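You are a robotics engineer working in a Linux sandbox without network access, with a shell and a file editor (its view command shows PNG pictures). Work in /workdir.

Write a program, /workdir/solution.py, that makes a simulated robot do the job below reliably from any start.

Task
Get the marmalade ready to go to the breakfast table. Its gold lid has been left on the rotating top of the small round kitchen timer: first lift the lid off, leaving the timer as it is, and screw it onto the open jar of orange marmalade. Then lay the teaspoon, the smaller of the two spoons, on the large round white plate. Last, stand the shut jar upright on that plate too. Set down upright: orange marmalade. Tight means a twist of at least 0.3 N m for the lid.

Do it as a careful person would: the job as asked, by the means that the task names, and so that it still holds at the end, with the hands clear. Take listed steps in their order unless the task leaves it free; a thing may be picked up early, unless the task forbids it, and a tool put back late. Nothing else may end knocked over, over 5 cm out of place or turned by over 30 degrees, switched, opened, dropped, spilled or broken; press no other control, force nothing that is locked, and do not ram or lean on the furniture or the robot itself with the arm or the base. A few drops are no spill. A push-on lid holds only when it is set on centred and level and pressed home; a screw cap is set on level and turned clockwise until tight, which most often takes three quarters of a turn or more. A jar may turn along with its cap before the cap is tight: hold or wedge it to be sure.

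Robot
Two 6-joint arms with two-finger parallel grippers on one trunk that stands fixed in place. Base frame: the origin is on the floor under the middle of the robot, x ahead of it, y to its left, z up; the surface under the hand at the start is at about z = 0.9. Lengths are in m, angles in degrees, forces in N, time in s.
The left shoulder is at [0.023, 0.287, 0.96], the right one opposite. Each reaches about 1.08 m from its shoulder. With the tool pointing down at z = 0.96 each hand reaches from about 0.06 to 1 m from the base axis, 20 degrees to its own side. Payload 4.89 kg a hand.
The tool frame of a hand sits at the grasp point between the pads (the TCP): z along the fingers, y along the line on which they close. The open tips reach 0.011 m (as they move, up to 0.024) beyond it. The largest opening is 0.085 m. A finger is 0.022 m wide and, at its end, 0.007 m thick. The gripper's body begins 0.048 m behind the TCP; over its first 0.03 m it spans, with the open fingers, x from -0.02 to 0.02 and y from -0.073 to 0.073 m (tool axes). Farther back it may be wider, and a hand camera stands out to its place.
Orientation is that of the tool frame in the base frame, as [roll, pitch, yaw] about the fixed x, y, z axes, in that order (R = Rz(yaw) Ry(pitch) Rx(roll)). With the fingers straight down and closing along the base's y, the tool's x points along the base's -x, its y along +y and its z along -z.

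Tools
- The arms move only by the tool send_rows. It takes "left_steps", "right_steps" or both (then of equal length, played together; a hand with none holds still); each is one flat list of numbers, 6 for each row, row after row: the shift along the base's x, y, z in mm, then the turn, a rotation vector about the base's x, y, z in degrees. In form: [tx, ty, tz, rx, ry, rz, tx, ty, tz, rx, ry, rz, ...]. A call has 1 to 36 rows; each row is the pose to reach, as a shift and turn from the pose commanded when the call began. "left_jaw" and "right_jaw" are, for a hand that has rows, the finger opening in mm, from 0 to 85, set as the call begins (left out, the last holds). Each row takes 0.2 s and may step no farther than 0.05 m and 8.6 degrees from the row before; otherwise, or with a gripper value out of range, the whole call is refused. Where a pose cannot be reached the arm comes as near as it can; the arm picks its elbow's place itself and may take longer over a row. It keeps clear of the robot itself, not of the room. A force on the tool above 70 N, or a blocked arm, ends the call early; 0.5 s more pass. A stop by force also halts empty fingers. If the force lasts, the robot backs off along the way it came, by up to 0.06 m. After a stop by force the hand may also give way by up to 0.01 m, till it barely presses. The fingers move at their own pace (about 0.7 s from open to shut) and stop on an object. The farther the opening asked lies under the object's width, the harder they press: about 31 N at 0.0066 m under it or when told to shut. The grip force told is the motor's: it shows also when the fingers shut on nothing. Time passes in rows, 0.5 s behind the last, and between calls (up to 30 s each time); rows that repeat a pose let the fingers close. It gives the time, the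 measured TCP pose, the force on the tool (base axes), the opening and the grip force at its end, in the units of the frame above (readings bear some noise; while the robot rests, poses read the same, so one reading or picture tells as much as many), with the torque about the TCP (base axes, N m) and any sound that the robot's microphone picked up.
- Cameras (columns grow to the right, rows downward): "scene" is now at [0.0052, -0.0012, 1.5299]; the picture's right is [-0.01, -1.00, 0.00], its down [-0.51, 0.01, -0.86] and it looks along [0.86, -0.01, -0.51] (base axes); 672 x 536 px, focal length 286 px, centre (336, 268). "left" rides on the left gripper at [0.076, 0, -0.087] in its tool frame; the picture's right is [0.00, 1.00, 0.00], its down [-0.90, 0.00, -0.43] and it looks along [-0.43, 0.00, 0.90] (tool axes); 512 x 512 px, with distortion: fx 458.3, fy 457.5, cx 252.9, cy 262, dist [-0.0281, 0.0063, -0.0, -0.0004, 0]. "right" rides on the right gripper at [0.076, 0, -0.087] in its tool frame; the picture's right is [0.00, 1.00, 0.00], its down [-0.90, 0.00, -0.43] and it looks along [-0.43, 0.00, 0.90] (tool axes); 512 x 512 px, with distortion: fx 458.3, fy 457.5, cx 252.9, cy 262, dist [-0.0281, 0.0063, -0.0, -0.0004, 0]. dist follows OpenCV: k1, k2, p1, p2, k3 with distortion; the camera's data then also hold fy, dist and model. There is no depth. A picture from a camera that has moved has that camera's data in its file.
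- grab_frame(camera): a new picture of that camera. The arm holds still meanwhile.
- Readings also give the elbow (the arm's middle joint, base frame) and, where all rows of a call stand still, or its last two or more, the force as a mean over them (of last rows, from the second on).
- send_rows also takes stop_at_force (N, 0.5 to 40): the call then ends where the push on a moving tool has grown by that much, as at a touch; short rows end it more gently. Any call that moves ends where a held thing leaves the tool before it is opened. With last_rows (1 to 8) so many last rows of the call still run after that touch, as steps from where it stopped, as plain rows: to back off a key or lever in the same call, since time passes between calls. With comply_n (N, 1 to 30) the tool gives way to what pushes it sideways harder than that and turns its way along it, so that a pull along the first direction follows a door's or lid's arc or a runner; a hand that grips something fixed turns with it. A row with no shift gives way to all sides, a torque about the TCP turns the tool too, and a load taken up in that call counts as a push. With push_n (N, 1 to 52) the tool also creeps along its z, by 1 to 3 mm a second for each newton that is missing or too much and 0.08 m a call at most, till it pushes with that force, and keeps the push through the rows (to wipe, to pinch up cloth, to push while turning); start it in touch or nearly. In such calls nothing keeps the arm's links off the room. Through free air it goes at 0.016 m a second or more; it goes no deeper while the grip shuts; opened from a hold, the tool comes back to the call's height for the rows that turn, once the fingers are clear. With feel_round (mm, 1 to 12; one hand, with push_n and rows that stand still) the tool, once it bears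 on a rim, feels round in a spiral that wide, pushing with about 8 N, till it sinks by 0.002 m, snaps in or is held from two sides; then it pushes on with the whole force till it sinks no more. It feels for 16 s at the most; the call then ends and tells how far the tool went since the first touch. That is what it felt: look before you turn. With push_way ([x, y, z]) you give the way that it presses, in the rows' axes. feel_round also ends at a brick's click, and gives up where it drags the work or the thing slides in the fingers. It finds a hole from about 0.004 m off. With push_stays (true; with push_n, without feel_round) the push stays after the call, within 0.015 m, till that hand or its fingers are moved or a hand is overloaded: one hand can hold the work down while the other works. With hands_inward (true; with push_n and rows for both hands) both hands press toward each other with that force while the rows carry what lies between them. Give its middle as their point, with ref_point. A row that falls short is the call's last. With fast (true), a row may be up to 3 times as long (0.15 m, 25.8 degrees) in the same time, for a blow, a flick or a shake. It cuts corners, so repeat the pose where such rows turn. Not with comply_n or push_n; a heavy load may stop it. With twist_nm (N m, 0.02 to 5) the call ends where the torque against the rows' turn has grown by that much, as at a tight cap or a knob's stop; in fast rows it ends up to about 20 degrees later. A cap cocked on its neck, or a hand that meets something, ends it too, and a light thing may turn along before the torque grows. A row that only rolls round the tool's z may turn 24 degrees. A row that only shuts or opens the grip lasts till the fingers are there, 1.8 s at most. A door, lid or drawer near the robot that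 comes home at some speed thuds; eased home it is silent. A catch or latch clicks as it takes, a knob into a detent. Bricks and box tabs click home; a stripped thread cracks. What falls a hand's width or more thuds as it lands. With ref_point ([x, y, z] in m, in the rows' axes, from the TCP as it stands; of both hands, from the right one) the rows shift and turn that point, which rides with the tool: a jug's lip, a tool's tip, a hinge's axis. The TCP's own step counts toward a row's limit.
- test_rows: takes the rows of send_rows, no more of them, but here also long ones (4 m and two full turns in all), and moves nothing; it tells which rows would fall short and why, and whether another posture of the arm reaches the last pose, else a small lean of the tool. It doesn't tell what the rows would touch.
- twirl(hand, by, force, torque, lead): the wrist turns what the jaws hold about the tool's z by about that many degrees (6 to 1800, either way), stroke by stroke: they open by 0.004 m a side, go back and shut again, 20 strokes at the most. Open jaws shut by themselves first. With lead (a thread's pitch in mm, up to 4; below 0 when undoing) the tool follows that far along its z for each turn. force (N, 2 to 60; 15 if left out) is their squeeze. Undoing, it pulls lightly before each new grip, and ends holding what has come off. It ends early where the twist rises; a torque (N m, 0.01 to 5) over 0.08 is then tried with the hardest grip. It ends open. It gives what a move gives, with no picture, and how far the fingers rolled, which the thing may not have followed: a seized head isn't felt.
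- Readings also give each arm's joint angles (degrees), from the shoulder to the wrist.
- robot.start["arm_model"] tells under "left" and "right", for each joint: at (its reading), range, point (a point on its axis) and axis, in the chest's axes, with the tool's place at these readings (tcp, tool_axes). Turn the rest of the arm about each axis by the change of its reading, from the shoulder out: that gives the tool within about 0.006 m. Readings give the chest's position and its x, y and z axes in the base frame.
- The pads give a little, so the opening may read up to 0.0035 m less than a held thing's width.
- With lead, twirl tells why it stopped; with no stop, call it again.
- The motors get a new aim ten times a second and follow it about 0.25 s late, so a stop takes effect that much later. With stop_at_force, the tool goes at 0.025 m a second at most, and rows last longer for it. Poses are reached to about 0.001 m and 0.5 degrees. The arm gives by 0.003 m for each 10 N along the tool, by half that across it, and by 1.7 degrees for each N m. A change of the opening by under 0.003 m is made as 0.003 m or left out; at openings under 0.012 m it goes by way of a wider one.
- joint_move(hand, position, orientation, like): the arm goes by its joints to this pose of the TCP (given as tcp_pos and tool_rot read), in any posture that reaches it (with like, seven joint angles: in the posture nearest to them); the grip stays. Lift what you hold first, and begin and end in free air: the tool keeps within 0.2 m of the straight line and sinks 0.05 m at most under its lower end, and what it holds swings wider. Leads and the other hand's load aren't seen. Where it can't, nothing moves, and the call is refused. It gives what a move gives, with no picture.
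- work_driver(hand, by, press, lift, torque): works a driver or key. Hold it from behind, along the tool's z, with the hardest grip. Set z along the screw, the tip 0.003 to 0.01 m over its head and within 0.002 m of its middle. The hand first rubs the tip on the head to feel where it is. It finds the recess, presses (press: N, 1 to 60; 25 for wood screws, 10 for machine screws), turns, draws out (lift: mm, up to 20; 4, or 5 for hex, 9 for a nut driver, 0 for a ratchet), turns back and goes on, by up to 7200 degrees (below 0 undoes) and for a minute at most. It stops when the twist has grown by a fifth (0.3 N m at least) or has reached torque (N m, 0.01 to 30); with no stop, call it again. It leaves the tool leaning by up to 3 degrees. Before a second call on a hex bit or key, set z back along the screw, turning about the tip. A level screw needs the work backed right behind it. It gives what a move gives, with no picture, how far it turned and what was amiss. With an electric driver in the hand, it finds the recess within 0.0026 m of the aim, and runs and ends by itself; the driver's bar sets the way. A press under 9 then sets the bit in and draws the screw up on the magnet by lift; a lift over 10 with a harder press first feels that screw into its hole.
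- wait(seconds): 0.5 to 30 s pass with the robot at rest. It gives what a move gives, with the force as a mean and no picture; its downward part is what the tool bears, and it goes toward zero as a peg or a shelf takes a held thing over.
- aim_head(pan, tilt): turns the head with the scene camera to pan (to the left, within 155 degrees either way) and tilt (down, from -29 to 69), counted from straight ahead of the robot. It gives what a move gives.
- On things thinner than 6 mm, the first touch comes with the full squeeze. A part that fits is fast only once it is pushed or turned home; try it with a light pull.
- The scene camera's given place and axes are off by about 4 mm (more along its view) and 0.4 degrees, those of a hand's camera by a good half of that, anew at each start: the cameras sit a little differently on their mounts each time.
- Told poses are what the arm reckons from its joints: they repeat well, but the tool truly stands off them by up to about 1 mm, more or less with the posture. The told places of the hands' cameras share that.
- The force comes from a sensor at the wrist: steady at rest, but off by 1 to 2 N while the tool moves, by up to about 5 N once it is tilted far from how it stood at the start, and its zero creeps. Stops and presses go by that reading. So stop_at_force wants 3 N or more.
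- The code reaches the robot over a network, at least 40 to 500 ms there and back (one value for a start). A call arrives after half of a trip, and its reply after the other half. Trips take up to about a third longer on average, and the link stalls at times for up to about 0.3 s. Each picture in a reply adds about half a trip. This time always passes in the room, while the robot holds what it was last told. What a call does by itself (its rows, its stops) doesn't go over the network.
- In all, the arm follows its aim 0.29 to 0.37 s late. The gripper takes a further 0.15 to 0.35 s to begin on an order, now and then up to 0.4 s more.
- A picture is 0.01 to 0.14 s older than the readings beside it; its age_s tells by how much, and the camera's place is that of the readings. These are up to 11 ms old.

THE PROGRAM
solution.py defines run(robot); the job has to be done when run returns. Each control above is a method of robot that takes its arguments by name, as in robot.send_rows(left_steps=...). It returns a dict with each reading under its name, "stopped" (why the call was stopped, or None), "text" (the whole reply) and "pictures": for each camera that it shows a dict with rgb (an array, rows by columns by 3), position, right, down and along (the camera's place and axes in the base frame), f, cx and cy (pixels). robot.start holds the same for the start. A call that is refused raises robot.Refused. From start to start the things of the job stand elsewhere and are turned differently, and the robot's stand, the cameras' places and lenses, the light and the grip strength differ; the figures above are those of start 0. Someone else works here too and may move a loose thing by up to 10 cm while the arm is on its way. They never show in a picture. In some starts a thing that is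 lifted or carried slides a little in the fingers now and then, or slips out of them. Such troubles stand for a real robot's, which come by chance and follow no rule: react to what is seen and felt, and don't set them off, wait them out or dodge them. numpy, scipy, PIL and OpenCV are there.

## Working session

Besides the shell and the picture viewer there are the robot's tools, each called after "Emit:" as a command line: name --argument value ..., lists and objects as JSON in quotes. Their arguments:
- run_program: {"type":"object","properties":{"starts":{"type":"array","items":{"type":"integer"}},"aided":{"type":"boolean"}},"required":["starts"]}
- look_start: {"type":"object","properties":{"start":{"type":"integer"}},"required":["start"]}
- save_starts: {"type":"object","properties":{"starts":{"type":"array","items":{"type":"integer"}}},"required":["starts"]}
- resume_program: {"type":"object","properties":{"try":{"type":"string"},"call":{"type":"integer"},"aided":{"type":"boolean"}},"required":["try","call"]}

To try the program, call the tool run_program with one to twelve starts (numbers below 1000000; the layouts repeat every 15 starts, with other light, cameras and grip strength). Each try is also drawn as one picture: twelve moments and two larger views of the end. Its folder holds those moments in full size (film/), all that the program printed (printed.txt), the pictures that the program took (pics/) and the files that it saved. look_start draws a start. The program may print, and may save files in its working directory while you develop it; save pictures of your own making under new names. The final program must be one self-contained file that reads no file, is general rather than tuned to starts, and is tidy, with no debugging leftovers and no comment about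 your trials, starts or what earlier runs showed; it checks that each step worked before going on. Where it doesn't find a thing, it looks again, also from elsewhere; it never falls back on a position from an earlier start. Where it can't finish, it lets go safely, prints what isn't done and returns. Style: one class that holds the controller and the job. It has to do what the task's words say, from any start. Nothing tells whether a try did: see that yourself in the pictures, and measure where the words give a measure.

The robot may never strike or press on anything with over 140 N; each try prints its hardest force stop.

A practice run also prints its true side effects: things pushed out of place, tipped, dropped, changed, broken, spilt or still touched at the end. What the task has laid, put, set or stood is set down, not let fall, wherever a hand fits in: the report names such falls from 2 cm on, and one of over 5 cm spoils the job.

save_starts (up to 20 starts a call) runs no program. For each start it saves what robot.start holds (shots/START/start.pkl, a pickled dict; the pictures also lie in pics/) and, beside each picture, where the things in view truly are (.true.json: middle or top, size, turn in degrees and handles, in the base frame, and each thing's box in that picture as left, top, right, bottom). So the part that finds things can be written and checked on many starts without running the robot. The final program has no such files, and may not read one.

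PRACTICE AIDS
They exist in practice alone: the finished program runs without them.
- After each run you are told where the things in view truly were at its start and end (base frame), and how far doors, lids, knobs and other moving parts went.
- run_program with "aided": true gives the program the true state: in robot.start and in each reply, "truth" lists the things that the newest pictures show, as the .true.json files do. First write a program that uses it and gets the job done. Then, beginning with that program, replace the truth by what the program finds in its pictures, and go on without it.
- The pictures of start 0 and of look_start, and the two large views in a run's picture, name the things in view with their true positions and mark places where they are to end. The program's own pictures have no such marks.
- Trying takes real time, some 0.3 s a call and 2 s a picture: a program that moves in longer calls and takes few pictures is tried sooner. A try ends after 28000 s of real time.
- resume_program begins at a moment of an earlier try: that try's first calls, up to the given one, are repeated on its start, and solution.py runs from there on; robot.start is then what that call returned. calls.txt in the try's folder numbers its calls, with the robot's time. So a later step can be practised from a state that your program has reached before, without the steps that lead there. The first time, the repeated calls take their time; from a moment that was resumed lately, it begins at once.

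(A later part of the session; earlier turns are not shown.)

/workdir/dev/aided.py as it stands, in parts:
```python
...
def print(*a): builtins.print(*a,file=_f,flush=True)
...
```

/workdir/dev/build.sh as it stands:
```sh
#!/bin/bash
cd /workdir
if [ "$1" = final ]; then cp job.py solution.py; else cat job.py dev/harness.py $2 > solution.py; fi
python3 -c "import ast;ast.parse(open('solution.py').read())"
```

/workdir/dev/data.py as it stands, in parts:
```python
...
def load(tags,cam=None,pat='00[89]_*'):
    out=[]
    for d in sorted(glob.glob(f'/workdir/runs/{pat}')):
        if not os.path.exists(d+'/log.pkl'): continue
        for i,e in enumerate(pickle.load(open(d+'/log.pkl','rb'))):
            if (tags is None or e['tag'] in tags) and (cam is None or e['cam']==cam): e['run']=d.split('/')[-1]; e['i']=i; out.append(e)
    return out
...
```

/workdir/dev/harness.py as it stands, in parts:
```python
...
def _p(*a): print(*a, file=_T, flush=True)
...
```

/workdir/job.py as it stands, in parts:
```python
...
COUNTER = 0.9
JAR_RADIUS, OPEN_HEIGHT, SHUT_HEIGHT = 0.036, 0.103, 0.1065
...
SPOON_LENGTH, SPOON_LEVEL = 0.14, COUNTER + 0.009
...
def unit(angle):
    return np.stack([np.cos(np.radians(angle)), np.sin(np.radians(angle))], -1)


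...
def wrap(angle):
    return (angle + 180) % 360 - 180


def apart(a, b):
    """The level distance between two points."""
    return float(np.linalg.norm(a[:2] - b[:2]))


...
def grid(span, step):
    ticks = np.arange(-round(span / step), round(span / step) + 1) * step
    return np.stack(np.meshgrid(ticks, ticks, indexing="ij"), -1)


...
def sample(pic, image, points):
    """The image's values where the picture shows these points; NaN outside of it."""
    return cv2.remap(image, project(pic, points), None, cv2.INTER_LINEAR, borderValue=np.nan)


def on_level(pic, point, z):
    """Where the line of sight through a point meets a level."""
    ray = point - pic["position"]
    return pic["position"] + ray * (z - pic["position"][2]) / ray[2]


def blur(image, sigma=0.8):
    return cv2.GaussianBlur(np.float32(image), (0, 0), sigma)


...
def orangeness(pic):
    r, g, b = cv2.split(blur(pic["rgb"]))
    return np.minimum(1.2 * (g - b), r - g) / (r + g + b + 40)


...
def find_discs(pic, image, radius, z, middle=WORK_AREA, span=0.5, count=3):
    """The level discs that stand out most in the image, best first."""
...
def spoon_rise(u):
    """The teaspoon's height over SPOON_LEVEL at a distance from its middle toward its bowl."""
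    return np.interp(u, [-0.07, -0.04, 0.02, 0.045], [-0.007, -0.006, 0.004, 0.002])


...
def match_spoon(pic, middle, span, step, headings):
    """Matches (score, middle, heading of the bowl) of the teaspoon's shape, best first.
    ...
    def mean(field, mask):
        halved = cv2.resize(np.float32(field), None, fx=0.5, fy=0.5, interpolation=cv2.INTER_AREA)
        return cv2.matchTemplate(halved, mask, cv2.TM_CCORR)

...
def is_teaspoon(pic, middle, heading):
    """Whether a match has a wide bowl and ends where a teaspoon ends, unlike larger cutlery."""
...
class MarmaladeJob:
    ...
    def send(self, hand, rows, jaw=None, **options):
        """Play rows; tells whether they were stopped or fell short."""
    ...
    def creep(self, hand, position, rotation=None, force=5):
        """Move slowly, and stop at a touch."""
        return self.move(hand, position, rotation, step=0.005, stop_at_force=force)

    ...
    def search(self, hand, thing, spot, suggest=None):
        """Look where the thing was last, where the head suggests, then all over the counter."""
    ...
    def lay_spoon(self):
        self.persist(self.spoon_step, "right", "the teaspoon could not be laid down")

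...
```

Emit:
run_program --starts '[129,130,131,132,133,134]' --aided true

```text
start 129: the program ran to its end; ended at 203 s after 85 calls; force stops 0; side effects: none; picture: runs/033_start129/film.png
truly, at the start (base frame, m): orange marmalade jar middle [0.545, 0.013, 0.951], turned -72.0 degrees; teaspoon middle [0.538, -0.17, 0.907], turned -80.0 degrees; dinner plate middle [0.788, -0.048, 0.912], turned 5.0 degrees; kitchen timer middle [0.68, 0.225, 0.917], turned 75.0 degrees; lid middle [0.68, 0.225, 0.964], turned 75.0 degrees; dial middle [0.68, 0.225, 0.948], turned to 0.0 degrees (shut 0.0, open 355.0)
truly, at the end (base frame, m): orange marmalade jar middle [0.545, 0.014, 0.951], turned -70.0 degrees; teaspoon middle [0.538, -0.17, 0.907], turned -80.0 degrees; dinner plate middle [0.788, -0.048, 0.912], turned 5.0 degrees; kitchen timer middle [0.681, 0.225, 0.917], turned 75.0 degrees; lid middle [0.545, 0.014, 1.0], turned 173.0 degrees; dial middle [0.681, 0.225, 0.948], turned to 0.2 degrees (shut 0.0, open 355.0); mug middle [0.79, -0.32, 0.947], turned -125.0 degrees; cutlery drawer middle [0.659, 0.2, 0.754], slid to 0.0 (shut 0.0, open 0.4); cereal bowl middle [0.865, 0.265, 0.934], turned -90.0 degrees
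truly, parts that move: dial turns from 0 (shut) to 355 (open) degrees: 0 at the start, 0 to 0.2 on the way, 0.2 at the end; cutlery drawer slides from 0 (shut) to 400 (open) mm: 0 at the start, 0 to 0 on the way, 0 at the end; utensil drawer slides from 0 (shut) to 400 (open) mm: 0 at the start, 0 to 0 on the way, 0 at the end
shut

start 130: the program ran to its end; ended at 206 s after 110 calls; force stops 0; side effects: none; picture: runs/033_start130/film.png
truly, at the start (base frame, m): orange marmalade jar middle [0.499, 0.128, 0.951], turned 5.0 degrees; teaspoon middle [0.45, -0.196, 0.907], turned -68.0 degrees; dinner plate middle [0.75, 0.06, 0.912], turned -90.0 degrees; kitchen timer middle [0.44, 0.299, 0.917], turned -82.0 degrees; lid middle [0.44, 0.299, 0.964], turned -82.0 degrees; dial middle [0.44, 0.299, 0.948], turned to 0.0 degrees (shut 0.0, open 355.0); mug middle [0.74, -0.27, 0.947], turned -125.0 degrees; cereal bowl middle [0.815, 0.315, 0.934], turned -90.0 degrees; spoon middle [0.755, 0.435, 0.909], turned -16.0 degrees; cutlery drawer middle [0.609, 0.25, 0.754], slid to 0.0 (shut 0.0, open 0.4); fork middle [0.775, 0.525, 0.911], turned 18.0 degrees; tumbler middle [0.6, -0.47, 0.946], turned -90.0 degrees; kettle switch middle [0.903, -0.225, 0.938], turned to 0.0 degrees (shut 0.0, open 14.0)
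truly, at the end (base frame, m): orange marmalade jar middle [0.499, 0.128, 0.951], turned 6.0 degrees; teaspoon middle [0.45, -0.196, 0.907], turned -68.0 degrees; dinner plate middle [0.75, 0.06, 0.912], turned -90.0 degrees; kitchen timer middle [0.44, 0.299, 0.917], turned -82.0 degrees; lid middle [0.499, 0.128, 1.0], turned 45.0 degrees; dial middle [0.44, 0.299, 0.948], turned to 0.0 degrees (shut 0.0, open 355.0); cutlery drawer middle [0.609, 0.25, 0.754], slid to 0.0 (shut 0.0, open 0.4); mug middle [0.74, -0.27, 0.947], turned -125.0 degrees; cereal bowl middle [0.815, 0.315, 0.934], turned -90.0 degrees; spoon middle [0.755, 0.435, 0.909], turned -16.0 degrees
truly, parts that move: dial turns from 0 (shut) to 355 (open) degrees: 0 at the start, 0 to 0 on the way, 0 at the end; cutlery drawer slides from 0 (shut) to 400 (open) mm: 0 at the start, 0 to 0 on the way, 0 at the end; kettle switch turns from 0 (shut) to 14 (open) degrees: 0 at the start, 0 to 0 on the way, 0 at the end; utensil drawer slides from 0 (shut) to 400 (open) mm: 0 at the start, 0 to 0 on the way, 0 at the end
shut

start 131: the program ran to its end; ended at 165 s after 83 calls; force stops 0; side effects: none; picture: runs/033_start131/film.png
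truly, at the start (base frame, m): orange marmalade jar middle [0.577, 0.009, 0.951], turned -8.0 degrees; teaspoon middle [0.556, -0.243, 0.907], turned 75.0 degrees; dinner plate middle [0.8, 0.01, 0.912], turned -90.0 degrees; kitchen timer middle [0.493, 0.21, 0.917], turned -141.0 degrees; lid middle [0.493, 0.21, 0.964], turned -141.0 degrees; dial middle [0.493, 0.21, 0.948], turned to 0.0 degrees (shut 0.0, open 355.0); mug middle [0.79, -0.32, 0.947], turned -125.0 degrees; tumbler middle [0.65, -0.52, 0.946], turned -90.0 degrees
truly, at the end (base frame, m): orange marmalade jar middle [0.576, 0.009, 0.951], turned -7.0 degrees; teaspoon middle [0.556, -0.243, 0.907], turned 75.0 degrees; dinner plate middle [0.8, 0.01, 0.912], turned -90.0 degrees; kitchen timer middle [0.493, 0.21, 0.917], turned -141.0 degrees; lid middle [0.576, 0.009, 1.0], turned -46.0 degrees; dial middle [0.493, 0.21, 0.948], turned to 0.0 degrees (shut 0.0, open 355.0); mug middle [0.79, -0.32, 0.947], turned -125.0 degrees; cutlery drawer middle [0.659, 0.2, 0.754], slid to 0.0 (shut 0.0, open 0.4); cereal bowl middle [0.865, 0.265, 0.934], turned -90.0 degrees; kettle switch middle [0.953, -0.276, 0.938], turned to 0.0 degrees (shut 0.0, open 14.0)
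truly, parts that move: dial turns from 0 (shut) to 355 (open) degrees: 0 at the start, 0 to 0 on the way, 0 at the end; cutlery drawer slides from 0 (shut) to 400 (open) mm: 0 at the start, 0 to 0 on the way, 0 at the end; kettle switch turns from 0 (shut) to 14 (open) degrees: 0 at the start, 0 to 0 on the way, 0 at the end; utensil drawer slides from 0 (shut) to 400 (open) mm: 0 at the start, 0 to 0 on the way, 0 at the end
shut

start 132: the program ran to its end; ended at 185 s after 87 calls; force stops 0; side effects: none; picture: runs/033_start132/film.png
truly, at the start (base frame, m): orange marmalade jar middle [0.576, 0.048, 0.951], turned -15.0 degrees; teaspoon middle [0.796, -0.164, 0.907], turned 8.0 degrees; dinner plate middle [0.852, 0.021, 0.912], turned 91.0 degrees; kitchen timer middle [0.619, 0.174, 0.917], turned 120.0 degrees; lid middle [0.619, 0.174, 0.964], turned 120.0 degrees; dial middle [0.619, 0.174, 0.948], turned to 0.0 degrees (shut 0.0, open 355.0); mug middle [0.84, -0.32, 0.947], turned -125.0 degrees; tumbler middle [0.7, -0.52, 0.946], turned -90.0 degrees
truly, at the end (base frame, m): orange marmalade jar middle [0.576, 0.048, 0.951], turned -15.0 degrees; teaspoon middle [0.796, -0.164, 0.907], turned 8.0 degrees; dinner plate middle [0.852, 0.021, 0.912], turned 91.0 degrees; kitchen timer middle [0.619, 0.174, 0.917], turned 120.0 degrees; lid middle [0.576, 0.048, 1.0], turned -147.0 degrees; dial middle [0.619, 0.174, 0.948], turned to 0.0 degrees (shut 0.0, open 355.0); cutlery drawer middle [0.709, 0.2, 0.754], slid to 0.0 (shut 0.0, open 0.4); mug middle [0.84, -0.32, 0.947], turned -125.0 degrees; cereal bowl middle [0.915, 0.265, 0.934], turned -90.0 degrees
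truly, parts that move: dial turns from 0 (shut) to 355 (open) degrees: 0 at the start, 0 to 0 on the way, 0 at the end; cutlery drawer slides from 0 (shut) to 400 (open) mm: 0 at the start, 0 to 0 on the way, 0 at the end; utensil drawer slides from 0 (shut) to 400 (open) mm: 0 at the start, 0 to 0 on the way, 0 at the end
shut

start 133: the program ran to its end; ended at 185 s after 86 calls; force stops 0; side effects: none; picture: runs/033_start133/film.png
truly, at the start (base frame, m): orange marmalade jar middle [0.51, 0.019, 0.951], turned 31.0 degrees; teaspoon middle [0.598, -0.178, 0.907], turned -168.0 degrees; dinner plate middle [0.8, 0.01, 0.912], turned -90.0 degrees; kitchen timer middle [0.65, 0.244, 0.917], turned -118.0 degrees; lid middle [0.65, 0.244, 0.964], turned -118.0 degrees; dial middle [0.65, 0.244, 0.948], turned to 0.0 degrees (shut 0.0, open 355.0)
truly, at the end (base frame, m): orange marmalade jar middle [0.511, 0.019, 0.951], turned 29.0 degrees; teaspoon middle [0.598, -0.178, 0.907], turned -168.0 degrees; dinner plate middle [0.8, 0.01, 0.912], turned -90.0 degrees; kitchen timer middle [0.651, 0.244, 0.917], turned -118.0 degrees; lid middle [0.511, 0.019, 1.0], turned -19.0 degrees; dial middle [0.651, 0.244, 0.948], turned to 0.0 degrees (shut 0.0, open 355.0); mug middle [0.79, -0.32, 0.947], turned -125.0 degrees; cutlery drawer middle [0.659, 0.2, 0.754], slid to 0.0 (shut 0.0, open 0.4)
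truly, parts that move: dial turns from 0 (shut) to 355 (open) degrees: 0 at the start, 0 to 0 on the way, 0 at the end; cutlery drawer slides from 0 (shut) to 400 (open) mm: 0 at the start, 0 to 0 on the way, 0 at the end; utensil drawer slides from 0 (shut) to 400 (open) mm: 0 at the start, 0 to 0 on the way, 0 at the end
shut

start 134: the program ran to its end; ended at 192 s after 94 calls; force stops 0; side effects: none; picture: runs/033_start134/film.png
truly, at the start (base frame, m): orange marmalade jar middle [0.573, 0.029, 0.951], turned 114.0 degrees; teaspoon middle [0.612, -0.234, 0.907], turned -72.0 degrees; dinner plate middle [0.876, 0.026, 0.912], turned 180.0 degrees; kitchen timer middle [0.792, 0.261, 0.917], turned -169.0 degrees; lid middle [0.792, 0.261, 0.964], turned -170.0 degrees; dial middle [0.792, 0.261, 0.948], turned to 0.0 degrees (shut 0.0, open 355.0); mug middle [0.84, -0.32, 0.947], turned -125.0 degrees; tumbler middle [0.7, -0.52, 0.946], turned -90.0 degrees; cutlery drawer middle [0.709, 0.2, 0.754], slid to 0.0 (shut 0.0, open 0.4)
truly, at the end (base frame, m): orange marmalade jar middle [0.574, 0.028, 0.951], turned 114.0 degrees; teaspoon middle [0.612, -0.234, 0.907], turned -72.0 degrees; dinner plate middle [0.876, 0.026, 0.912], turned 180.0 degrees; kitchen timer middle [0.793, 0.261, 0.917], turned -170.0 degrees; lid middle [0.574, 0.028, 1.0], turned -87.0 degrees; dial middle [0.793, 0.261, 0.948], turned to -0.0 degrees (shut 0.0, open 355.0); mug middle [0.84, -0.32, 0.947], turned -125.0 degrees; cutlery drawer middle [0.709, 0.2, 0.754], slid to 0.0 (shut 0.0, open 0.4); cereal bowl middle [0.915, 0.265, 0.934], turned -90.0 degrees
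truly, parts that move: dial turns from 0 (shut) to 355 (open) degrees: 0 at the start, 0 to 0 on the way, -0 at the end; cutlery drawer slides from 0 (shut) to 400 (open) mm: 0 at the start, 0 to 0 on the way, 0 at the end; utensil drawer slides from 0 (shut) to 400 (open) mm: 0 at the start, 0 to 0 on the way, 0 at the end
shut
```

```bash
cd /workdir; cp job.py dev/job_v6.py; for d in runs/033_*; do echo == $d; grep -E "SLIDE|SEAT|feel_round|set_lid_on|tighten_lid" $d/trace.txt | sed -E "s/.*feel_round.*tcp \[[^]]*, ([0-9.]*)\].*F \[[^]]*\] Mz [-0-9.]*(.*)/FEEL \1 \2/; s/^[0-9. ]*SEAT/SEAT/" | cut -c1-120; grep push_n $d/trace.txt | grep -v feel | sed -E 's/.*Mz ([-0-9.]*).*/\1/' | tr '\n' ' '; echo; done
```

```text
== runs/033_start129
SLIDE 0.0063 -7
SEAT true [-0.2 -5.2 13. ] 7 (array([-0.2,  2.6, 10.7]), array([-0.1, -1.1]))
FEEL 1.0192   
#55 pic19 set_lid_on -> True
#81 pic19 tighten_lid -> True
0.33 0.37 0.37 0.5 0.58 
== runs/033_start130
SLIDE -0.0064 8
SEAT true [-0.2  3.5 10. ] 9 None
#52 pic19 set_lid_on -> True
#106 pic19 tighten_lid -> True
0.34 0.4 0.5 0.58 
== runs/033_start131
SLIDE 0.011 0
SEAT true [  0.6 -10.6  14. ] 0 (array([-0.4, -9.3, 10.9]), array([ -0.3, -11.7]))
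#54 pic19 set_lid_on -> True
#79 pic19 tighten_lid -> True
0.34 0.42 0.48 0.56 
== runs/033_start132
SLIDE 0.0138 -5
SEAT true [  0.7 -11.4  13. ] 6 (array([-0. , -5.9, 10.8]), array([ 0.1, -9. ]))
SEAT true [-0.3 -2.4 11. ] 8 (array([-0.5,  1.6, 11.7]), array([-0.4, -0.7]))
FEEL 1.0195   
#58 pic20 set_lid_on -> True
#83 pic20 tighten_lid -> True
0.36 0.44 0.49 0.56 
== runs/033_start133
SLIDE -0.0121 -3
SEAT true [-0.2 12.5 15. ] 3 (array([ 0.2, 10.6, 20.3]), array([ 0.4, 16.2]))
SEAT true [-0.2 -3.5 13. ] 3 (array([ 0.1, -5.7, 19. ]), array([ 0.2, -1.2]))
FEEL 1.0216   
#58 pic20 set_lid_on -> True
#82 pic20 tighten_lid -> True
0.35 0.42 0.51 
== runs/033_start134
SLIDE -0.0051 5
SEAT true [ 0.9  3.6 14. ] 5 (array([ 1.1,  3.9, 13.9]), array([1.1, 3.9]))
SEAT true [-1.1 -0.4  9. ] 5 (array([-0.3, -3.1, 11.7]), array([-0.3, -4.5]))
SEAT true [-1.1  4.6 13. ] 5 (array([-0.7,  4.3, 13.6]), array([-0.7,  4.1]))
SEAT true [-0.1  0.6 14. ] 5 (array([ 0.5, -2.5, 17. ]), array([ 0.6, -0.6]))
FEEL 1.0219  STOP stopped in row 2 (left hand): it sank and bears again, or is held from two sides 
#64 pic22 set_lid_on -> True
#90 pic22 tighten_lid -> True
0.29 0.37 0.47 0.55 
```

```bash
cd /workdir && cat > dev/x11.py <<'E'
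_drops = [2]
_sop = MarmaladeJob.set_on_plate
def _sop2(self, hand, offset, pose_over, force):
    start, end = self.aim[hand][0][:2], self.plate + offset
    if hand == 'right' and _drops[0] > 0 and apart(start, self.plate) > 0.17:
        _drops[0] -= 1
        r = np.random.default_rng().uniform(0.075, 0.175)
        t = np.linspace(0, 1, 400); pts = start + t[:, None] * (end - start)
        k = np.argmin(abs(np.linalg.norm(pts - self.plate, axis=1) - r))
        if self.creep(hand, *pose_over(pts[k]), force=6): return False
        self.send(hand, [np.zeros(6)] * 3, 14)
        self.send(hand, [np.zeros(6)], 0)
        _p('DROP', round(r, 3))
        return False
    return _sop(self, hand, offset, pose_over, force)
MarmaladeJob.set_on_plate = _sop2
def _main(robot):
    j = MarmaladeJob(robot); j.now.update(robot.aim_head(pan=0, tilt=42))
    j.search("left", "jar", spot_mouth, lambda pic: find_discs(pic, orangeness(pic), JAR_RADIUS, COUNTER + 0.06))
    try: j.lay_spoon(); print('laid')
    except RuntimeError as e: print(e)
E
dev/build.sh dev dev/x11.py
```

```text
(no output)
```

Emit:
run_program --starts '[135,136,137,138,139,141,142,144]' --aided true

```text
start 135: the program ran to its end; ended at 269 s after 96 calls; force stops 0; side effects: none; picture: runs/034_start135/film.png
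truly, at the start (base frame, m): orange marmalade jar middle [0.6, -0.013, 0.951], turned 6.0 degrees; teaspoon middle [0.561, -0.205, 0.907], turned -109.0 degrees; dinner plate middle [0.85, -0.04, 0.912], turned -90.0 degrees; kitchen timer middle [0.619, 0.137, 0.917], turned -70.0 degrees; lid middle [0.619, 0.137, 0.964], turned -70.0 degrees; dial middle [0.619, 0.137, 0.948], turned to 0.0 degrees (shut 0.0, open 355.0)
truly, at the end (base frame, m): orange marmalade jar middle [0.6, -0.013, 0.951], turned 6.0 degrees; teaspoon middle [0.82, -0.074, 0.913], turned -44.0 degrees; dinner plate middle [0.85, -0.04, 0.912], turned -90.0 degrees; kitchen timer middle [0.619, 0.137, 0.917], turned -70.0 degrees; lid middle [0.619, 0.137, 0.964], turned -70.0 degrees; dial middle [0.619, 0.137, 0.948], turned to 0.0 degrees (shut 0.0, open 355.0); mug middle [0.84, -0.37, 0.947], turned -125.0 degrees; kettle lid middle [1.1, -0.274, 1.115], turned to -0.0 degrees (shut 0.0, open 82.0); kettle switch middle [1.003, -0.326, 0.938], turned to 0.0 degrees (shut 0.0, open 14.0); cereal bowl middle [0.915, 0.215, 0.934], turned -90.0 degrees; kettle middle [1.1, -0.302, 1.014], turned -90.0 degrees
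truly, parts that move: dial turns from 0 (shut) to 355 (open) degrees: 0 at the start, 0 to 0 on the way, 0 at the end; kettle lid turns from 0 (shut) to 82 (open) degrees: -0 at the start, -0 to -0 on the way, -0 at the end; kettle switch turns from 0 (shut) to 14 (open) degrees: 0 at the start, 0 to 0 on the way, 0 at the end; cutlery drawer slides from 0 (shut) to 400 (open) mm: 0 at the start, 0 to 0 on the way, 0 at the end; food cupboard door turns from 0 (shut) to 100 (open) degrees: 0 at the start, 0 to 0 on the way, 0 at the end; utensil drawer slides from 0 (shut) to 400 (open) mm: 0 at the start, 0 to 0 on the way, 0 at the end
laid

start 136: the program ran to its end; ended at 972 s after 388 calls; force stops 0; side effects: none; picture: runs/034_start136/film.png
truly, at the start (base frame, m): orange marmalade jar middle [0.596, 0.056, 0.951], turned -51.0 degrees; teaspoon middle [0.609, -0.226, 0.907], turned -115.0 degrees; dinner plate middle [0.807, 0.04, 0.912], turned 90.0 degrees; kitchen timer middle [0.659, 0.302, 0.917], turned -100.0 degrees; mug middle [0.79, -0.27, 0.947], turned -125.0 degrees; lid middle [0.659, 0.302, 0.964], turned -100.0 degrees; tumbler middle [0.65, -0.47, 0.946], turned -90.0 degrees; dial middle [0.659, 0.302, 0.948], turned to 0.0 degrees (shut 0.0, open 355.0); kettle switch middle [0.953, -0.226, 0.938], turned to 0.0 degrees (shut 0.0, open 14.0); dish brush middle [0.78, -0.5, 0.92], turned -82.0 degrees; mug middle [0.95, -0.368, 0.947], turned -90.0 degrees
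truly, at the end (base frame, m): orange marmalade jar middle [0.596, 0.056, 0.951], turned -51.0 degrees; teaspoon middle [0.731, -0.043, 0.931], turned -40.0 degrees; dinner plate middle [0.807, 0.04, 0.912], turned 90.0 degrees; kitchen timer middle [0.659, 0.302, 0.917], turned -100.0 degrees; mug middle [0.79, -0.27, 0.947], turned -125.0 degrees; tumbler middle [0.65, -0.47, 0.946], turned -90.0 degrees; dish brush middle [0.78, -0.5, 0.92], turned -82.0 degrees; mug middle [0.95, -0.368, 0.947], turned -90.0 degrees; kettle switch middle [0.953, -0.226, 0.938], turned to 0.0 degrees (shut 0.0, open 14.0); lid middle [0.659, 0.302, 0.964], turned -100.0 degrees; dish cloth middle [0.935, -0.485, 0.903], its own corners [[0.854, -0.414, 0.901], [0.853, -0.421, 0.903], [0.858, -0.419, 0.904], [0.861, -0.416, 0.906]], 27% lying open; dial middle [0.659, 0.302, 0.948], turned to 0.0 degrees (shut 0.0, open 355.0); kettle lid middle [1.051, -0.174, 1.115], turned to -0.0 degrees (shut 0.0, open 82.0); kettle middle [1.05, -0.202, 1.014], turned -90.0 degrees
truly, parts that move: dial turns from 0 (shut) to 355 (open) degrees: 0 at the start, 0 to 0 on the way, 0 at the end; kettle switch turns from 0 (shut) to 14 (open) degrees: 0 at the start, 0 to 0 on the way, 0 at the end; kettle lid turns from 0 (shut) to 82 (open) degrees: -0 at the start, -0 to -0 on the way, -0 at the end; food cupboard door turns from 0 (shut) to 100 (open) degrees: 0 at the start, 0 to 0 on the way, 0 at the end; cutlery drawer slides from 0 (shut) to 400 (open) mm: 0 at the start, 0 to 0 on the way, 0 at the end; soap dispenser pump slides from 0 (shut) to 13 (open) mm: -0 at the start, -0 to -0 on the way, -0 at the end; utensil drawer slides from 0 (shut) to 400 (open) mm: 0 at the start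, 0 to 0 on the way, 0 at the end
the teaspoon was not found

start 137: the program ran to its end; ended at 987 s after 426 calls; force stops 0; side effects: none; picture: runs/034_start137/film.png
truly, at the start (base frame, m): orange marmalade jar middle [0.576, -0.028, 0.951], turned -76.0 degrees; teaspoon middle [0.632, -0.275, 0.907], turned -179.0 degrees; dinner plate middle [0.85, 0.01, 0.912], turned -90.0 degrees; kitchen timer middle [0.709, 0.227, 0.917], turned 62.0 degrees; lid middle [0.709, 0.227, 0.964], turned 62.0 degrees; dial middle [0.709, 0.227, 0.948], turned to 0.0 degrees (shut 0.0, open 355.0); mug middle [0.84, -0.32, 0.947], turned -125.0 degrees; tumbler middle [0.7, -0.52, 0.946], turned -90.0 degrees
truly, at the end (base frame, m): orange marmalade jar middle [0.576, -0.028, 0.951], turned -76.0 degrees; teaspoon middle [0.834, -0.031, 0.918], turned 139.0 degrees; dinner plate middle [0.85, 0.01, 0.912], turned -90.0 degrees; kitchen timer middle [0.709, 0.227, 0.917], turned 62.0 degrees; mug middle [0.84, -0.32, 0.947], turned -125.0 degrees; kettle lid middle [1.1, -0.224, 1.115], turned to -0.0 degrees (shut 0.0, open 82.0); lid middle [0.709, 0.227, 0.964], turned 62.0 degrees; dial middle [0.709, 0.227, 0.948], turned to 0.0 degrees (shut 0.0, open 355.0); kettle switch middle [1.003, -0.276, 0.938], turned to 0.0 degrees (shut 0.0, open 14.0); kettle middle [1.1, -0.252, 1.014], turned -90.0 degrees; cereal bowl middle [0.915, 0.265, 0.934], turned -90.0 degrees; teapot lid middle [1.131, 0.146, 1.029], turned -78.0 degrees; kettle base middle [1.1, -0.22, 0.911], turned -90.0 degrees
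truly, parts that move: dial turns from 0 (shut) to 355 (open) degrees: 0 at the start, 0 to 0 on the way, 0 at the end; kettle lid turns from 0 (shut) to 82 (open) degrees: -0 at the start, -0 to -0 on the way, -0 at the end; kettle switch turns from 0 (shut) to 14 (open) degrees: 0 at the start, 0 to 0 on the way, 0 at the end; food cupboard door turns from 0 (shut) to 100 (open) degrees: 0 at the start, 0 to 0 on the way, 0 at the end; cutlery drawer slides from 0 (shut) to 400 (open) mm: 0 at the start, 0 to 0 on the way, 0 at the end
laid

start 138: the program ran to its end; ended at 100 s after 38 calls; force stops 0; side effects: none; picture: runs/034_start138/film.png
truly, at the start (base frame, m): orange marmalade jar middle [0.555, -0.029, 0.951], turned 153.0 degrees; teaspoon middle [0.597, -0.22, 0.907], turned 46.0 degrees; dinner plate middle [0.8, 0.01, 0.912], turned -90.0 degrees; kitchen timer middle [0.54, 0.231, 0.917], turned -23.0 degrees; lid middle [0.54, 0.231, 0.964], turned -23.0 degrees; dial middle [0.54, 0.231, 0.948], turned to 0.0 degrees (shut 0.0, open 355.0); tumbler middle [0.65, -0.52, 0.946], turned -90.0 degrees; mug middle [0.79, -0.32, 0.947], turned -125.0 degrees
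truly, at the end (base frame, m): orange marmalade jar middle [0.555, -0.029, 0.951], turned 153.0 degrees; teaspoon middle [0.753, -0.032, 0.919], turned -34.0 degrees; dinner plate middle [0.8, 0.01, 0.912], turned -90.0 degrees; kitchen timer middle [0.54, 0.231, 0.917], turned -23.0 degrees; lid middle [0.54, 0.231, 0.964], turned -23.0 degrees; dial middle [0.54, 0.231, 0.948], turned to 0.0 degrees (shut 0.0, open 355.0); mug middle [0.79, -0.32, 0.947], turned -125.0 degrees; kettle lid middle [1.05, -0.224, 1.115], turned to -0.0 degrees (shut 0.0, open 82.0); kettle switch middle [0.953, -0.276, 0.938], turned to 0.0 degrees (shut 0.0, open 14.0); kettle middle [1.05, -0.252, 1.014], turned -90.0 degrees; cereal bowl middle [0.865, 0.265, 0.934], turned -90.0 degrees
truly, parts that move: dial turns from 0 (shut) to 355 (open) degrees: 0 at the start, 0 to 0 on the way, 0 at the end; kettle lid turns from 0 (shut) to 82 (open) degrees: -0 at the start, -0 to -0 on the way, -0 at the end; kettle switch turns from 0 (shut) to 14 (open) degrees: 0 at the start, 0 to 0 on the way, 0 at the end; food cupboard door turns from 0 (shut) to 100 (open) degrees: 0 at the start, 0 to 0 on the way, 0 at the end; cutlery drawer slides from 0 (shut) to 400 (open) mm: 0 at the start, 0 to 0 on the way, 0 at the end
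laid

start 139: the program ran to its end; ended at 203 s after 77 calls; force stops 0; side effects: none; picture: runs/034_start139/film.png
truly, at the start (base frame, m): orange marmalade jar middle [0.594, -0.023, 0.951], turned 14.0 degrees; teaspoon middle [0.57, -0.265, 0.907], turned 134.0 degrees; dinner plate middle [0.85, -0.04, 0.912], turned -90.0 degrees; kitchen timer middle [0.675, 0.235, 0.917], turned 143.0 degrees; lid middle [0.675, 0.235, 0.964], turned 143.0 degrees; dial middle [0.675, 0.235, 0.948], turned to 0.0 degrees (shut 0.0, open 355.0); mug middle [0.84, -0.37, 0.947], turned -125.0 degrees
truly, at the end (base frame, m): orange marmalade jar middle [0.594, -0.023, 0.951], turned 14.0 degrees; teaspoon middle [0.83, -0.076, 0.915], turned 141.0 degrees; dinner plate middle [0.85, -0.04, 0.912], turned -90.0 degrees; kitchen timer middle [0.675, 0.235, 0.917], turned 143.0 degrees; mug middle [0.84, -0.37, 0.947], turned -125.0 degrees; kettle lid middle [1.1, -0.274, 1.115], turned to -0.0 degrees (shut 0.0, open 82.0); lid middle [0.675, 0.235, 0.964], turned 143.0 degrees; kettle switch middle [1.003, -0.326, 0.938], turned to 0.0 degrees (shut 0.0, open 14.0); dial middle [0.675, 0.235, 0.948], turned to 0.0 degrees (shut 0.0, open 355.0); cereal bowl middle [0.915, 0.215, 0.934], turned -90.0 degrees; kettle middle [1.1, -0.302, 1.014], turned -90.0 degrees; teapot lid middle [1.131, 0.096, 1.029], turned -78.0 degrees
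truly, parts that move: dial turns from 0 (shut) to 355 (open) degrees: 0 at the start, 0 to 0 on the way, 0 at the end; kettle lid turns from 0 (shut) to 82 (open) degrees: -0 at the start, -0 to -0 on the way, -0 at the end; kettle switch turns from 0 (shut) to 14 (open) degrees: 0 at the start, 0 to 0 on the way, 0 at the end; food cupboard door turns from 0 (shut) to 100 (open) degrees: 0 at the start, 0 to 0 on the way, 0 at the end; cutlery drawer slides from 0 (shut) to 400 (open) mm: 0 at the start, 0 to 0 on the way, 0 at the end
laid

start 141: the program ran to its end; ended at 564 s after 219 calls; force stops 0; side effects: teaspoon was let fall 3 cm into its place; picture: runs/034_start141/film.png
truly, at the start (base frame, m): orange marmalade jar middle [0.572, 0.012, 0.951], turned -131.0 degrees; teaspoon middle [0.646, -0.27, 0.907], turned 118.0 degrees; dinner plate middle [0.85, 0.01, 0.912], turned -90.0 degrees; kitchen timer middle [0.719, 0.273, 0.917], turned -65.0 degrees; lid middle [0.719, 0.273, 0.964], turned -65.0 degrees; dial middle [0.719, 0.273, 0.948], turned to 0.0 degrees (shut 0.0, open 355.0); tumbler middle [0.7, -0.52, 0.946], turned -90.0 degrees; mug middle [0.84, -0.32, 0.947], turned -125.0 degrees
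truly, at the end (base frame, m): orange marmalade jar middle [0.572, 0.012, 0.951], turned -131.0 degrees; teaspoon middle [0.765, -0.116, 0.907], turned 146.0 degrees; dinner plate middle [0.85, 0.01, 0.912], turned -90.0 degrees; kitchen timer middle [0.719, 0.273, 0.917], turned -65.0 degrees; tumbler middle [0.7, -0.52, 0.946], turned -90.0 degrees; lid middle [0.719, 0.273, 0.964], turned -65.0 degrees; dial middle [0.719, 0.273, 0.948], turned to 0.0 degrees (shut 0.0, open 355.0)
truly, parts that move: dial turns from 0 (shut) to 355 (open) degrees: 0 at the start, 0 to 0 on the way, 0 at the end; kettle lid turns from 0 (shut) to 82 (open) degrees: -0 at the start, -0 to -0 on the way, -0 at the end; kettle switch turns from 0 (shut) to 14 (open) degrees: 0 at the start, 0 to 0 on the way, 0 at the end; food cupboard door turns from 0 (shut) to 100 (open) degrees: 0 at the start, 0 to 0 on the way, 0 at the end; cutlery drawer slides from 0 (shut) to 400 (open) mm: 0 at the start, 0 to 0 on the way, 0 at the end
the teaspoon could not be laid down

start 142: the program ran to its end; ended at 407 s after 158 calls; force stops 0; side effects: none; picture: runs/034_start142/film.png
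truly, at the start (base frame, m): orange marmalade jar middle [0.471, 0.079, 0.951], turned 73.0 degrees; teaspoon middle [0.481, -0.085, 0.907], turned 40.0 degrees; dinner plate middle [0.717, -0.017, 0.912], turned 87.0 degrees; kitchen timer middle [0.609, 0.324, 0.917], turned 60.0 degrees; lid middle [0.609, 0.324, 0.964], turned 60.0 degrees; dial middle [0.609, 0.324, 0.948], turned to 0.0 degrees (shut 0.0, open 355.0); cereal bowl middle [0.815, 0.315, 0.934], turned -90.0 degrees; mug middle [0.74, -0.27, 0.947], turned -125.0 degrees; spoon middle [0.755, 0.435, 0.909], turned -16.0 degrees; cutlery drawer middle [0.609, 0.25, 0.754], slid to 0.0 (shut 0.0, open 0.4)
truly, at the end (base frame, m): orange marmalade jar middle [0.471, 0.079, 0.951], turned 73.0 degrees; teaspoon middle [0.678, -0.044, 0.918], turned -39.0 degrees; dinner plate middle [0.717, -0.017, 0.912], turned 88.0 degrees; kitchen timer middle [0.609, 0.324, 0.917], turned 60.0 degrees; lid middle [0.609, 0.324, 0.964], turned 60.0 degrees; dial middle [0.609, 0.324, 0.948], turned to 0.0 degrees (shut 0.0, open 355.0); mug middle [0.74, -0.27, 0.947], turned -125.0 degrees; kettle switch middle [0.903, -0.226, 0.938], turned to 0.0 degrees (shut 0.0, open 14.0); kettle middle [1.0, -0.202, 1.014], turned -90.0 degrees; spoon middle [0.755, 0.435, 0.909], turned -16.0 degrees; milk pan middle [0.76, 0.72, 0.949], turned 90.0 degrees
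truly, parts that move: dial turns from 0 (shut) to 355 (open) degrees: 0 at the start, 0 to 0 on the way, 0 at the end; cutlery drawer slides from 0 (shut) to 400 (open) mm: 0 at the start, 0 to 0 on the way, 0 at the end; kettle lid turns from 0 (shut) to 82 (open) degrees: -0 at the start, -0 to -0 on the way, -0 at the end; kettle switch turns from 0 (shut) to 14 (open) degrees: 0 at the start, 0 to 0 on the way, 0 at the end; soap dispenser pump slides from 0 (shut) to 13 (open) mm: -0 at the start, -0 to -0 on the way, -0 at the end
laid

start 144: the program ran to its end; ended at 134 s after 59 calls; force stops 0; side effects: none; picture: runs/034_start144/film.png
truly, at the start (base frame, m): orange marmalade jar middle [0.545, 0.013, 0.951], turned -72.0 degrees; teaspoon middle [0.538, -0.17, 0.907], turned -80.0 degrees; dinner plate middle [0.788, -0.048, 0.912], turned 5.0 degrees; kitchen timer middle [0.68, 0.225, 0.917], turned 75.0 degrees; lid middle [0.68, 0.225, 0.964], turned 75.0 degrees; dial middle [0.68, 0.225, 0.948], turned to 0.0 degrees (shut 0.0, open 355.0); mug middle [0.79, -0.32, 0.947], turned -125.0 degrees; tumbler middle [0.65, -0.52, 0.946], turned -90.0 degrees; cutlery drawer middle [0.659, 0.2, 0.754], slid to 0.0 (shut 0.0, open 0.4); cereal bowl middle [0.865, 0.265, 0.934], turned -90.0 degrees; spoon middle [0.805, 0.385, 0.909], turned -16.0 degrees
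truly, at the end (base frame, m): orange marmalade jar middle [0.545, 0.013, 0.951], turned -72.0 degrees; teaspoon middle [0.753, -0.073, 0.913], turned -58.0 degrees; dinner plate middle [0.788, -0.048, 0.912], turned 5.0 degrees; kitchen timer middle [0.68, 0.225, 0.917], turned 75.0 degrees; mug middle [0.79, -0.32, 0.947], turned -125.0 degrees; kettle lid middle [1.05, -0.224, 1.115], turned to -0.0 degrees (shut 0.0, open 82.0); kettle switch middle [0.953, -0.276, 0.938], turned to 0.0 degrees (shut 0.0, open 14.0); lid middle [0.68, 0.225, 0.964], turned 75.0 degrees; dial middle [0.68, 0.225, 0.948], turned to 0.0 degrees (shut 0.0, open 355.0); kettle middle [1.05, -0.252, 1.014], turned -90.0 degrees
truly, parts that move: dial turns from 0 (shut) to 355 (open) degrees: 0 at the start, 0 to 0 on the way, 0 at the end; cutlery drawer slides from 0 (shut) to 400 (open) mm: 0 at the start, 0 to 0 on the way, 0 at the end; kettle lid turns from 0 (shut) to 82 (open) degrees: -0 at the start, -0 to -0 on the way, -0 at the end; kettle switch turns from 0 (shut) to 14 (open) degrees: 0 at the start, 0 to 0 on the way, 0 at the end; food cupboard door turns from 0 (shut) to 100 (open) degrees: 0 at the start, 0 to 0 on the way, 0 at the end
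laid
```

```bash
cd /workdir; python3 - <<'E'
import glob,re,numpy as np
n=0
for d in sorted(glob.glob('runs/01[1-5]_*')+glob.glob('runs/02[789]_*')+glob.glob('runs/030_*')):
    try: L=open(d+'/trace.txt').read().split('\n')
    except: continue
    g=None; plate=None
    for l in L:
        m=re.search(r'dinner plate \[([^,]*), ([^,]*)',l)
        if m: plate=np.float64([m[1],m[2]])
        m=re.search(r"t([0-9.]+) (right|left) \{'(?:right|left)_jaw': (0|61|65)\} tcp \[([^\]]*)\] w ([0-9.]+)",l)
        if m: g=(float(m[1]),np.float64(m[4].split(',')),float(m[5])); n+= m[2]=='right' and float(m[5])<.02
        m=re.search(r"t([0-9.]+) (right|left) .* tcp \[([^\]]*)\].*left the tool",l)
        if m and g:
            p=np.float64(m[3].split(','))
            print(d[5:],m[2],f"dt {float(m[1])-g[0]:.1f} moved {np.linalg.norm((p-g[1])[:2]):.3f} dz {p[2]-g[1][2]:.3f} r {np.linalg.norm(p[:2]-plate):.3f} r0 {np.linalg.norm(g[1][:2]-plate):.3f}")
print(n,'spoon grips')
E
for s in 136 141; do echo == $s; grep -A60 -m1 DROP runs/034_start$s/trace.txt | grep -E "DROP|truth teaspoon|spot_spoon|TOUCH|pick_spoon|right_jaw" | cut -c1-140 | head -16; done
```

```text
013_start14 right dt 1.5 moved 0.000 dz 0.041 r 0.366 r0 0.366
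013_start5 left dt 2.6 moved 0.001 dz 0.034 r 0.271 r0 0.271
014_start26 right dt 1.7 moved 0.000 dz 0.041 r 0.360 r0 0.360
015_start45 right dt 4.3 moved 0.037 dz 0.041 r 0.336 r0 0.373
015_start45 left dt 11.1 moved 0.177 dz 0.034 r 0.079 r0 0.254
015_start61 right dt 1.4 moved 0.000 dz 0.042 r 0.322 r0 0.322
015_start66 right dt 1.8 moved 0.000 dz 0.041 r 0.295 r0 0.295
027_start78 left dt 5.3 moved 0.040 dz 0.036 r 0.082 r0 0.045
028_start89 left dt 2.4 moved 0.000 dz 0.036 r 0.244 r0 0.244
029_start104 right dt 3.8 moved 0.021 dz 0.040 r 0.344 r0 0.365
029_start104 right dt 4.1 moved 0.023 dz 0.041 r 0.328 r0 0.351
030_start109 left dt 2.7 moved 0.001 dz 0.028 r 0.258 r0 0.259
66 spoon grips
== 136
DROP 0.157
    #34 t87.1 right {'right_jaw': 30} tcp [0.7074, -0.0814, 0.9657] w 0.0301 F [-0.5, -0.6, 0.6] Mz 0.01  
#43 pic15 spot_spoon -> None
#47 pic17 spot_spoon -> None
#49 pic18 spot_spoon -> [0.6873, -0.0159, 286.0]
#51 pic19 spot_spoon -> [0.6993, -0.0754, 320.0]
#53 pic20 spot_spoon -> [0.7037, -0.0775, 321.0]
    #55 t142.7 right {'stop_at_force': 4} tcp [0.6975, -0.0725, 0.9424] w 0.0295 F [-0.2, -0.7, 1.3] Mz -0.01 STOP stopped in row 26 (right 
    #58 t146.4 right {'right_jaw': 0} tcp [0.6975, -0.0724, 0.9434] w 0.0 F [-0.1, -0.3, 0.8] Mz -0.01  
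#58 pic21 pick_spoon -> False
    #59 t147.8 right {'right_jaw': 30} tcp [0.6975, -0.0724, 0.9433] w 0.0301 F [-0.3, -0.3, 0.6] Mz -0.02  
#68 pic25 spot_spoon -> None
#72 pic27 spot_spoon -> None
#74 pic28 spot_spoon -> None
#76 pic29 spot_spoon -> None
#78 pic30 spot_spoon -> None
== 141
DROP 0.141
    #29 t78.7 right {'right_jaw': 30} tcp [0.7694, -0.1109, 0.9657] w 0.0301 F [-0.3, -0.3, 0.3] Mz 0.01  
#38 pic12 spot_spoon -> [0.7599, -0.1179, 149.0]
#40 pic13 spot_spoon -> None
#40 pic13 pick_spoon -> False
#47 pic17 spot_spoon -> None
#51 pic19 spot_spoon -> None
#53 pic20 spot_spoon -> None
#55 pic21 spot_spoon -> None
#57 pic22 spot_spoon -> None
#59 pic23 spot_spoon -> [0.7617, -0.1178, 149.0]
#61 pic24 spot_spoon -> None
#63 pic25 spot_spoon -> None
#65 pic26 spot_spoon -> None
#67 pic27 spot_spoon -> None
#69 pic28 spot_spoon -> None
```

```bash
cd /workdir && python3 - <<'E'
import pickle,numpy as np,cv2,sys
sys.path.insert(0,'.')
from job import *
rows=[]
for s,idx in ((141,(12,13,17)),(136,(15,20,25))):
    L=pickle.load(open(f'runs/034_start{s}/log.pkl','rb'))
    r=[]
    for i in idx:
        e=L[i]; p=e['pic']; p['position']=np.array(p['position']); t=e['truth']['teaspoon']
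        c=on_level(p,np.array(t['centre']),SPOON_LEVEL)[:2]
        m=match_spoon(p,c,0.01,0.0012,t['yaw']+np.arange(-8,9,2))[0]
        print(s,i,t['centre'],t.get('tilt'),round(m[0],2),is_teaspoon(p,m[1],m[2]))
        r.append(cv2.resize(np.array(p['rgb']),(400,400),interpolation=cv2.INTER_AREA))
    rows.append(np.hstack(r))
cv2.imwrite('/tmp/m2.png',np.vstack(rows)[...,::-1])
E
```

```text
141 12 [0.765, -0.116, 0.907] 13 0.77 True
141 13 [0.765, -0.116, 0.907] 13 0.87 False
141 17 [0.765, -0.116, 0.907] 13 0.7 False
136 15 [0.703, -0.077, 0.907] 0 0.94 False
136 20 [0.703, -0.077, 0.907] 0 1.34 True
136 25 [0.703, -0.077, 0.907] 0 0.95 False
```

View /tmp/m2.png

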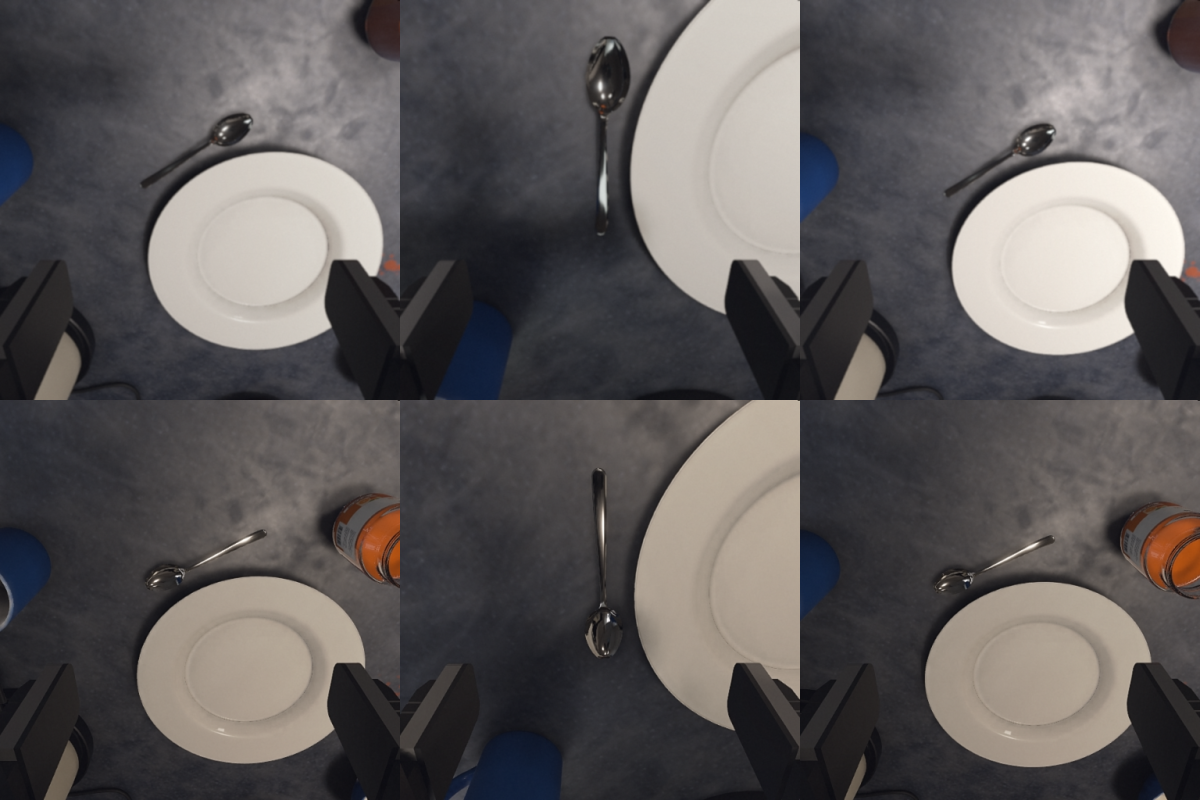

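```bash
cd /workdir && cat > dev/e_it.py <<'E'
import sys,glob,pickle,re; sys.path.insert(0,'/workdir')
from job import *
from multiprocessing import Pool
def feats(pic, middle, heading):
    offsets = grid(0.095, 0.0006)
    u, sv = offsets[..., 0], offsets[..., 1]; v=abs(sv)
    axes = unit(np.array([heading, heading + 90]))
    places = np.dstack([middle + offsets @ axes, SPOON_LEVEL + spoon_rise(u)])
    flat = sample(pic, blur(np.log(pic["rgb"].mean(2) + 20), 0.7), places)
    edges = np.nan_to_num(np.minimum(3.3 * abs(np.gradient(flat)[1]), 0.35)) + 0.03
    F=[]
    for along,inner,outer in ((0.046,0.009,0.015),(-0.084,0,0.007),(0.084,0,0.012)):
        zone=abs(u-along)<0.008; b=zone&(abs(v-0.023)<0.005)
        F.append([edges[zone&(v>=inner)&(v<outer)].mean(),edges[b&(sv>0)].mean(),edges[b&(sv<0)].mean(),np.median(edges[b]),np.median(edges[zone&(v>=inner)&(v<outer)])])
    return F
def one(d):
    try: L=pickle.load(open(d+'/log.pkl','rb')); T=open(d+'/trace.txt').read()
    except Exception: return []
    out=[]
    for m in re.finditer(r'pic(\d+) find_spoons -> \((\(.*\))\)',T):
        e=L[int(m[1])]
        if e['cam']=='scene' or 'teaspoon' not in e['truth']: continue
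        p=e['pic']; p['position']=np.array(p['position'])
        for s,xy,h in eval('['+m[2]+']'):
            t=e['truth']['teaspoon']; dist=apart(np.array(xy),on_level(p,np.array(t['centre']),SPOON_LEVEL))
            lab=1 if dist<0.015 and abs(wrap(h-t['yaw']))<25 else (0 if dist>0.06 else -1)
            out.append((d[-12:],int(m[1]),lab,s,xy,feats(p,np.array(xy),h)))
    return out
if __name__=='__main__':
    with Pool(2) as P: R=sum(P.map(one,sorted(glob.glob('/workdir/runs/01[1-5]_*')+glob.glob('/workdir/runs/02[789]_*')+glob.glob('/workdir/runs/03[04]_*'))),[])
    pickle.dump(R,open('/tmp/it.pkl','wb'))
E
OMP_NUM_THREADS=1 python3 dev/e_it.py; python3 - <<'E'
import pickle,numpy as np
R=pickle.load(open('/tmp/it.pkl','rb'))
lab=np.array([r[2] for r in R]); F=np.array([r[5] for r in R]); S=np.array([r[3] for r in R]); hard=np.array(['034' in r[0] or r[0][:2]=='34' or r[0][0]=='0' and '34_' in r[0] for r in R])
print((lab==1).sum(),(lab==0).sum(),(lab==-1).sum(),hard.sum())
me=F[:,:,1:3].mean(2); mi=F[:,:,1:3].min(2); md=F[:,:,3]
for name,(b0,b1) in dict(mean=(me,me),minmin=(mi,mi),minmean=(mi,me),med=(md,md),medmean=(md,me)).items():
    so=lambda k,b:np.maximum(np.log(F[:,k,0]/b[:,k]),0)
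    v=so(0,b0)-so(1,b1)-so(2,b1)
    print(name,[(t,int((v[(lab==1)&~hard]<=t).sum()),int((v[(lab==1)&hard]<=t).sum()),int((v[lab==0]>t).sum()),int((v[lab==-1]>t).sum())) for t in (0.3,0.4,0.5,0.6,0.7)])
    if name in('mean','minmean'): print('  FP',[(R[i][0],R[i][1],R[i][3],R[i][4],round(float(v[i]),2)) for i in np.argsort(-v*(lab==0))[:5]])
E
```

```text
558 93 3 207
mean [(0.3, 6, 58, 14, 1), (0.4, 7, 77, 11, 1), (0.5, 8, 102, 11, 1), (0.6, 8, 115, 11, 1), (0.7, 17, 121, 11, 1)]
  FP [('/015_start47', 31, 0.6066, [0.7227, -0.0152], 1.36), ('030_start107', 31, 0.5849, [0.7193, -0.0166], 1.34), ('030_start111', 31, 0.5612, [0.7218, -0.0198], 1.24), ('/014_start36', 29, 0.5563, [0.7199, -0.0172], 1.23), ('/015_start66', 43, 0.5582, [0.7224, -0.0146], 1.23)]
minmin [(0.3, 0, 21, 12, 1), (0.4, 0, 28, 11, 1), (0.5, 1, 34, 9, 0), (0.6, 2, 45, 9, 0), (0.7, 5, 63, 9, 0)]
minmean [(0.3, 0, 7, 15, 1), (0.4, 0, 10, 13, 1), (0.5, 0, 15, 12, 1), (0.6, 0, 19, 11, 1), (0.7, 3, 27, 11, 1)]
  FP [('/015_start47', 31, 0.6066, [0.7227, -0.0152], 1.51), ('030_start107', 31, 0.5849, [0.7193, -0.0166], 1.47), ('030_start111', 31, 0.5612, [0.7218, -0.0198], 1.39), ('/014_start36', 29, 0.5563, [0.7199, -0.0172], 1.37), ('/015_start66', 43, 0.5582, [0.7224, -0.0146], 1.36)]
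med [(0.3, 0, 32, 15, 1), (0.4, 0, 38, 13, 1), (0.5, 1, 49, 11, 1), (0.6, 4, 70, 11, 1), (0.7, 13, 89, 10, 1)]
medmean [(0.3, 0, 5, 18, 1), (0.4, 0, 11, 17, 1), (0.5, 0, 16, 16, 1), (0.6, 0, 29, 11, 1), (0.7, 5, 44, 11, 1)]
```

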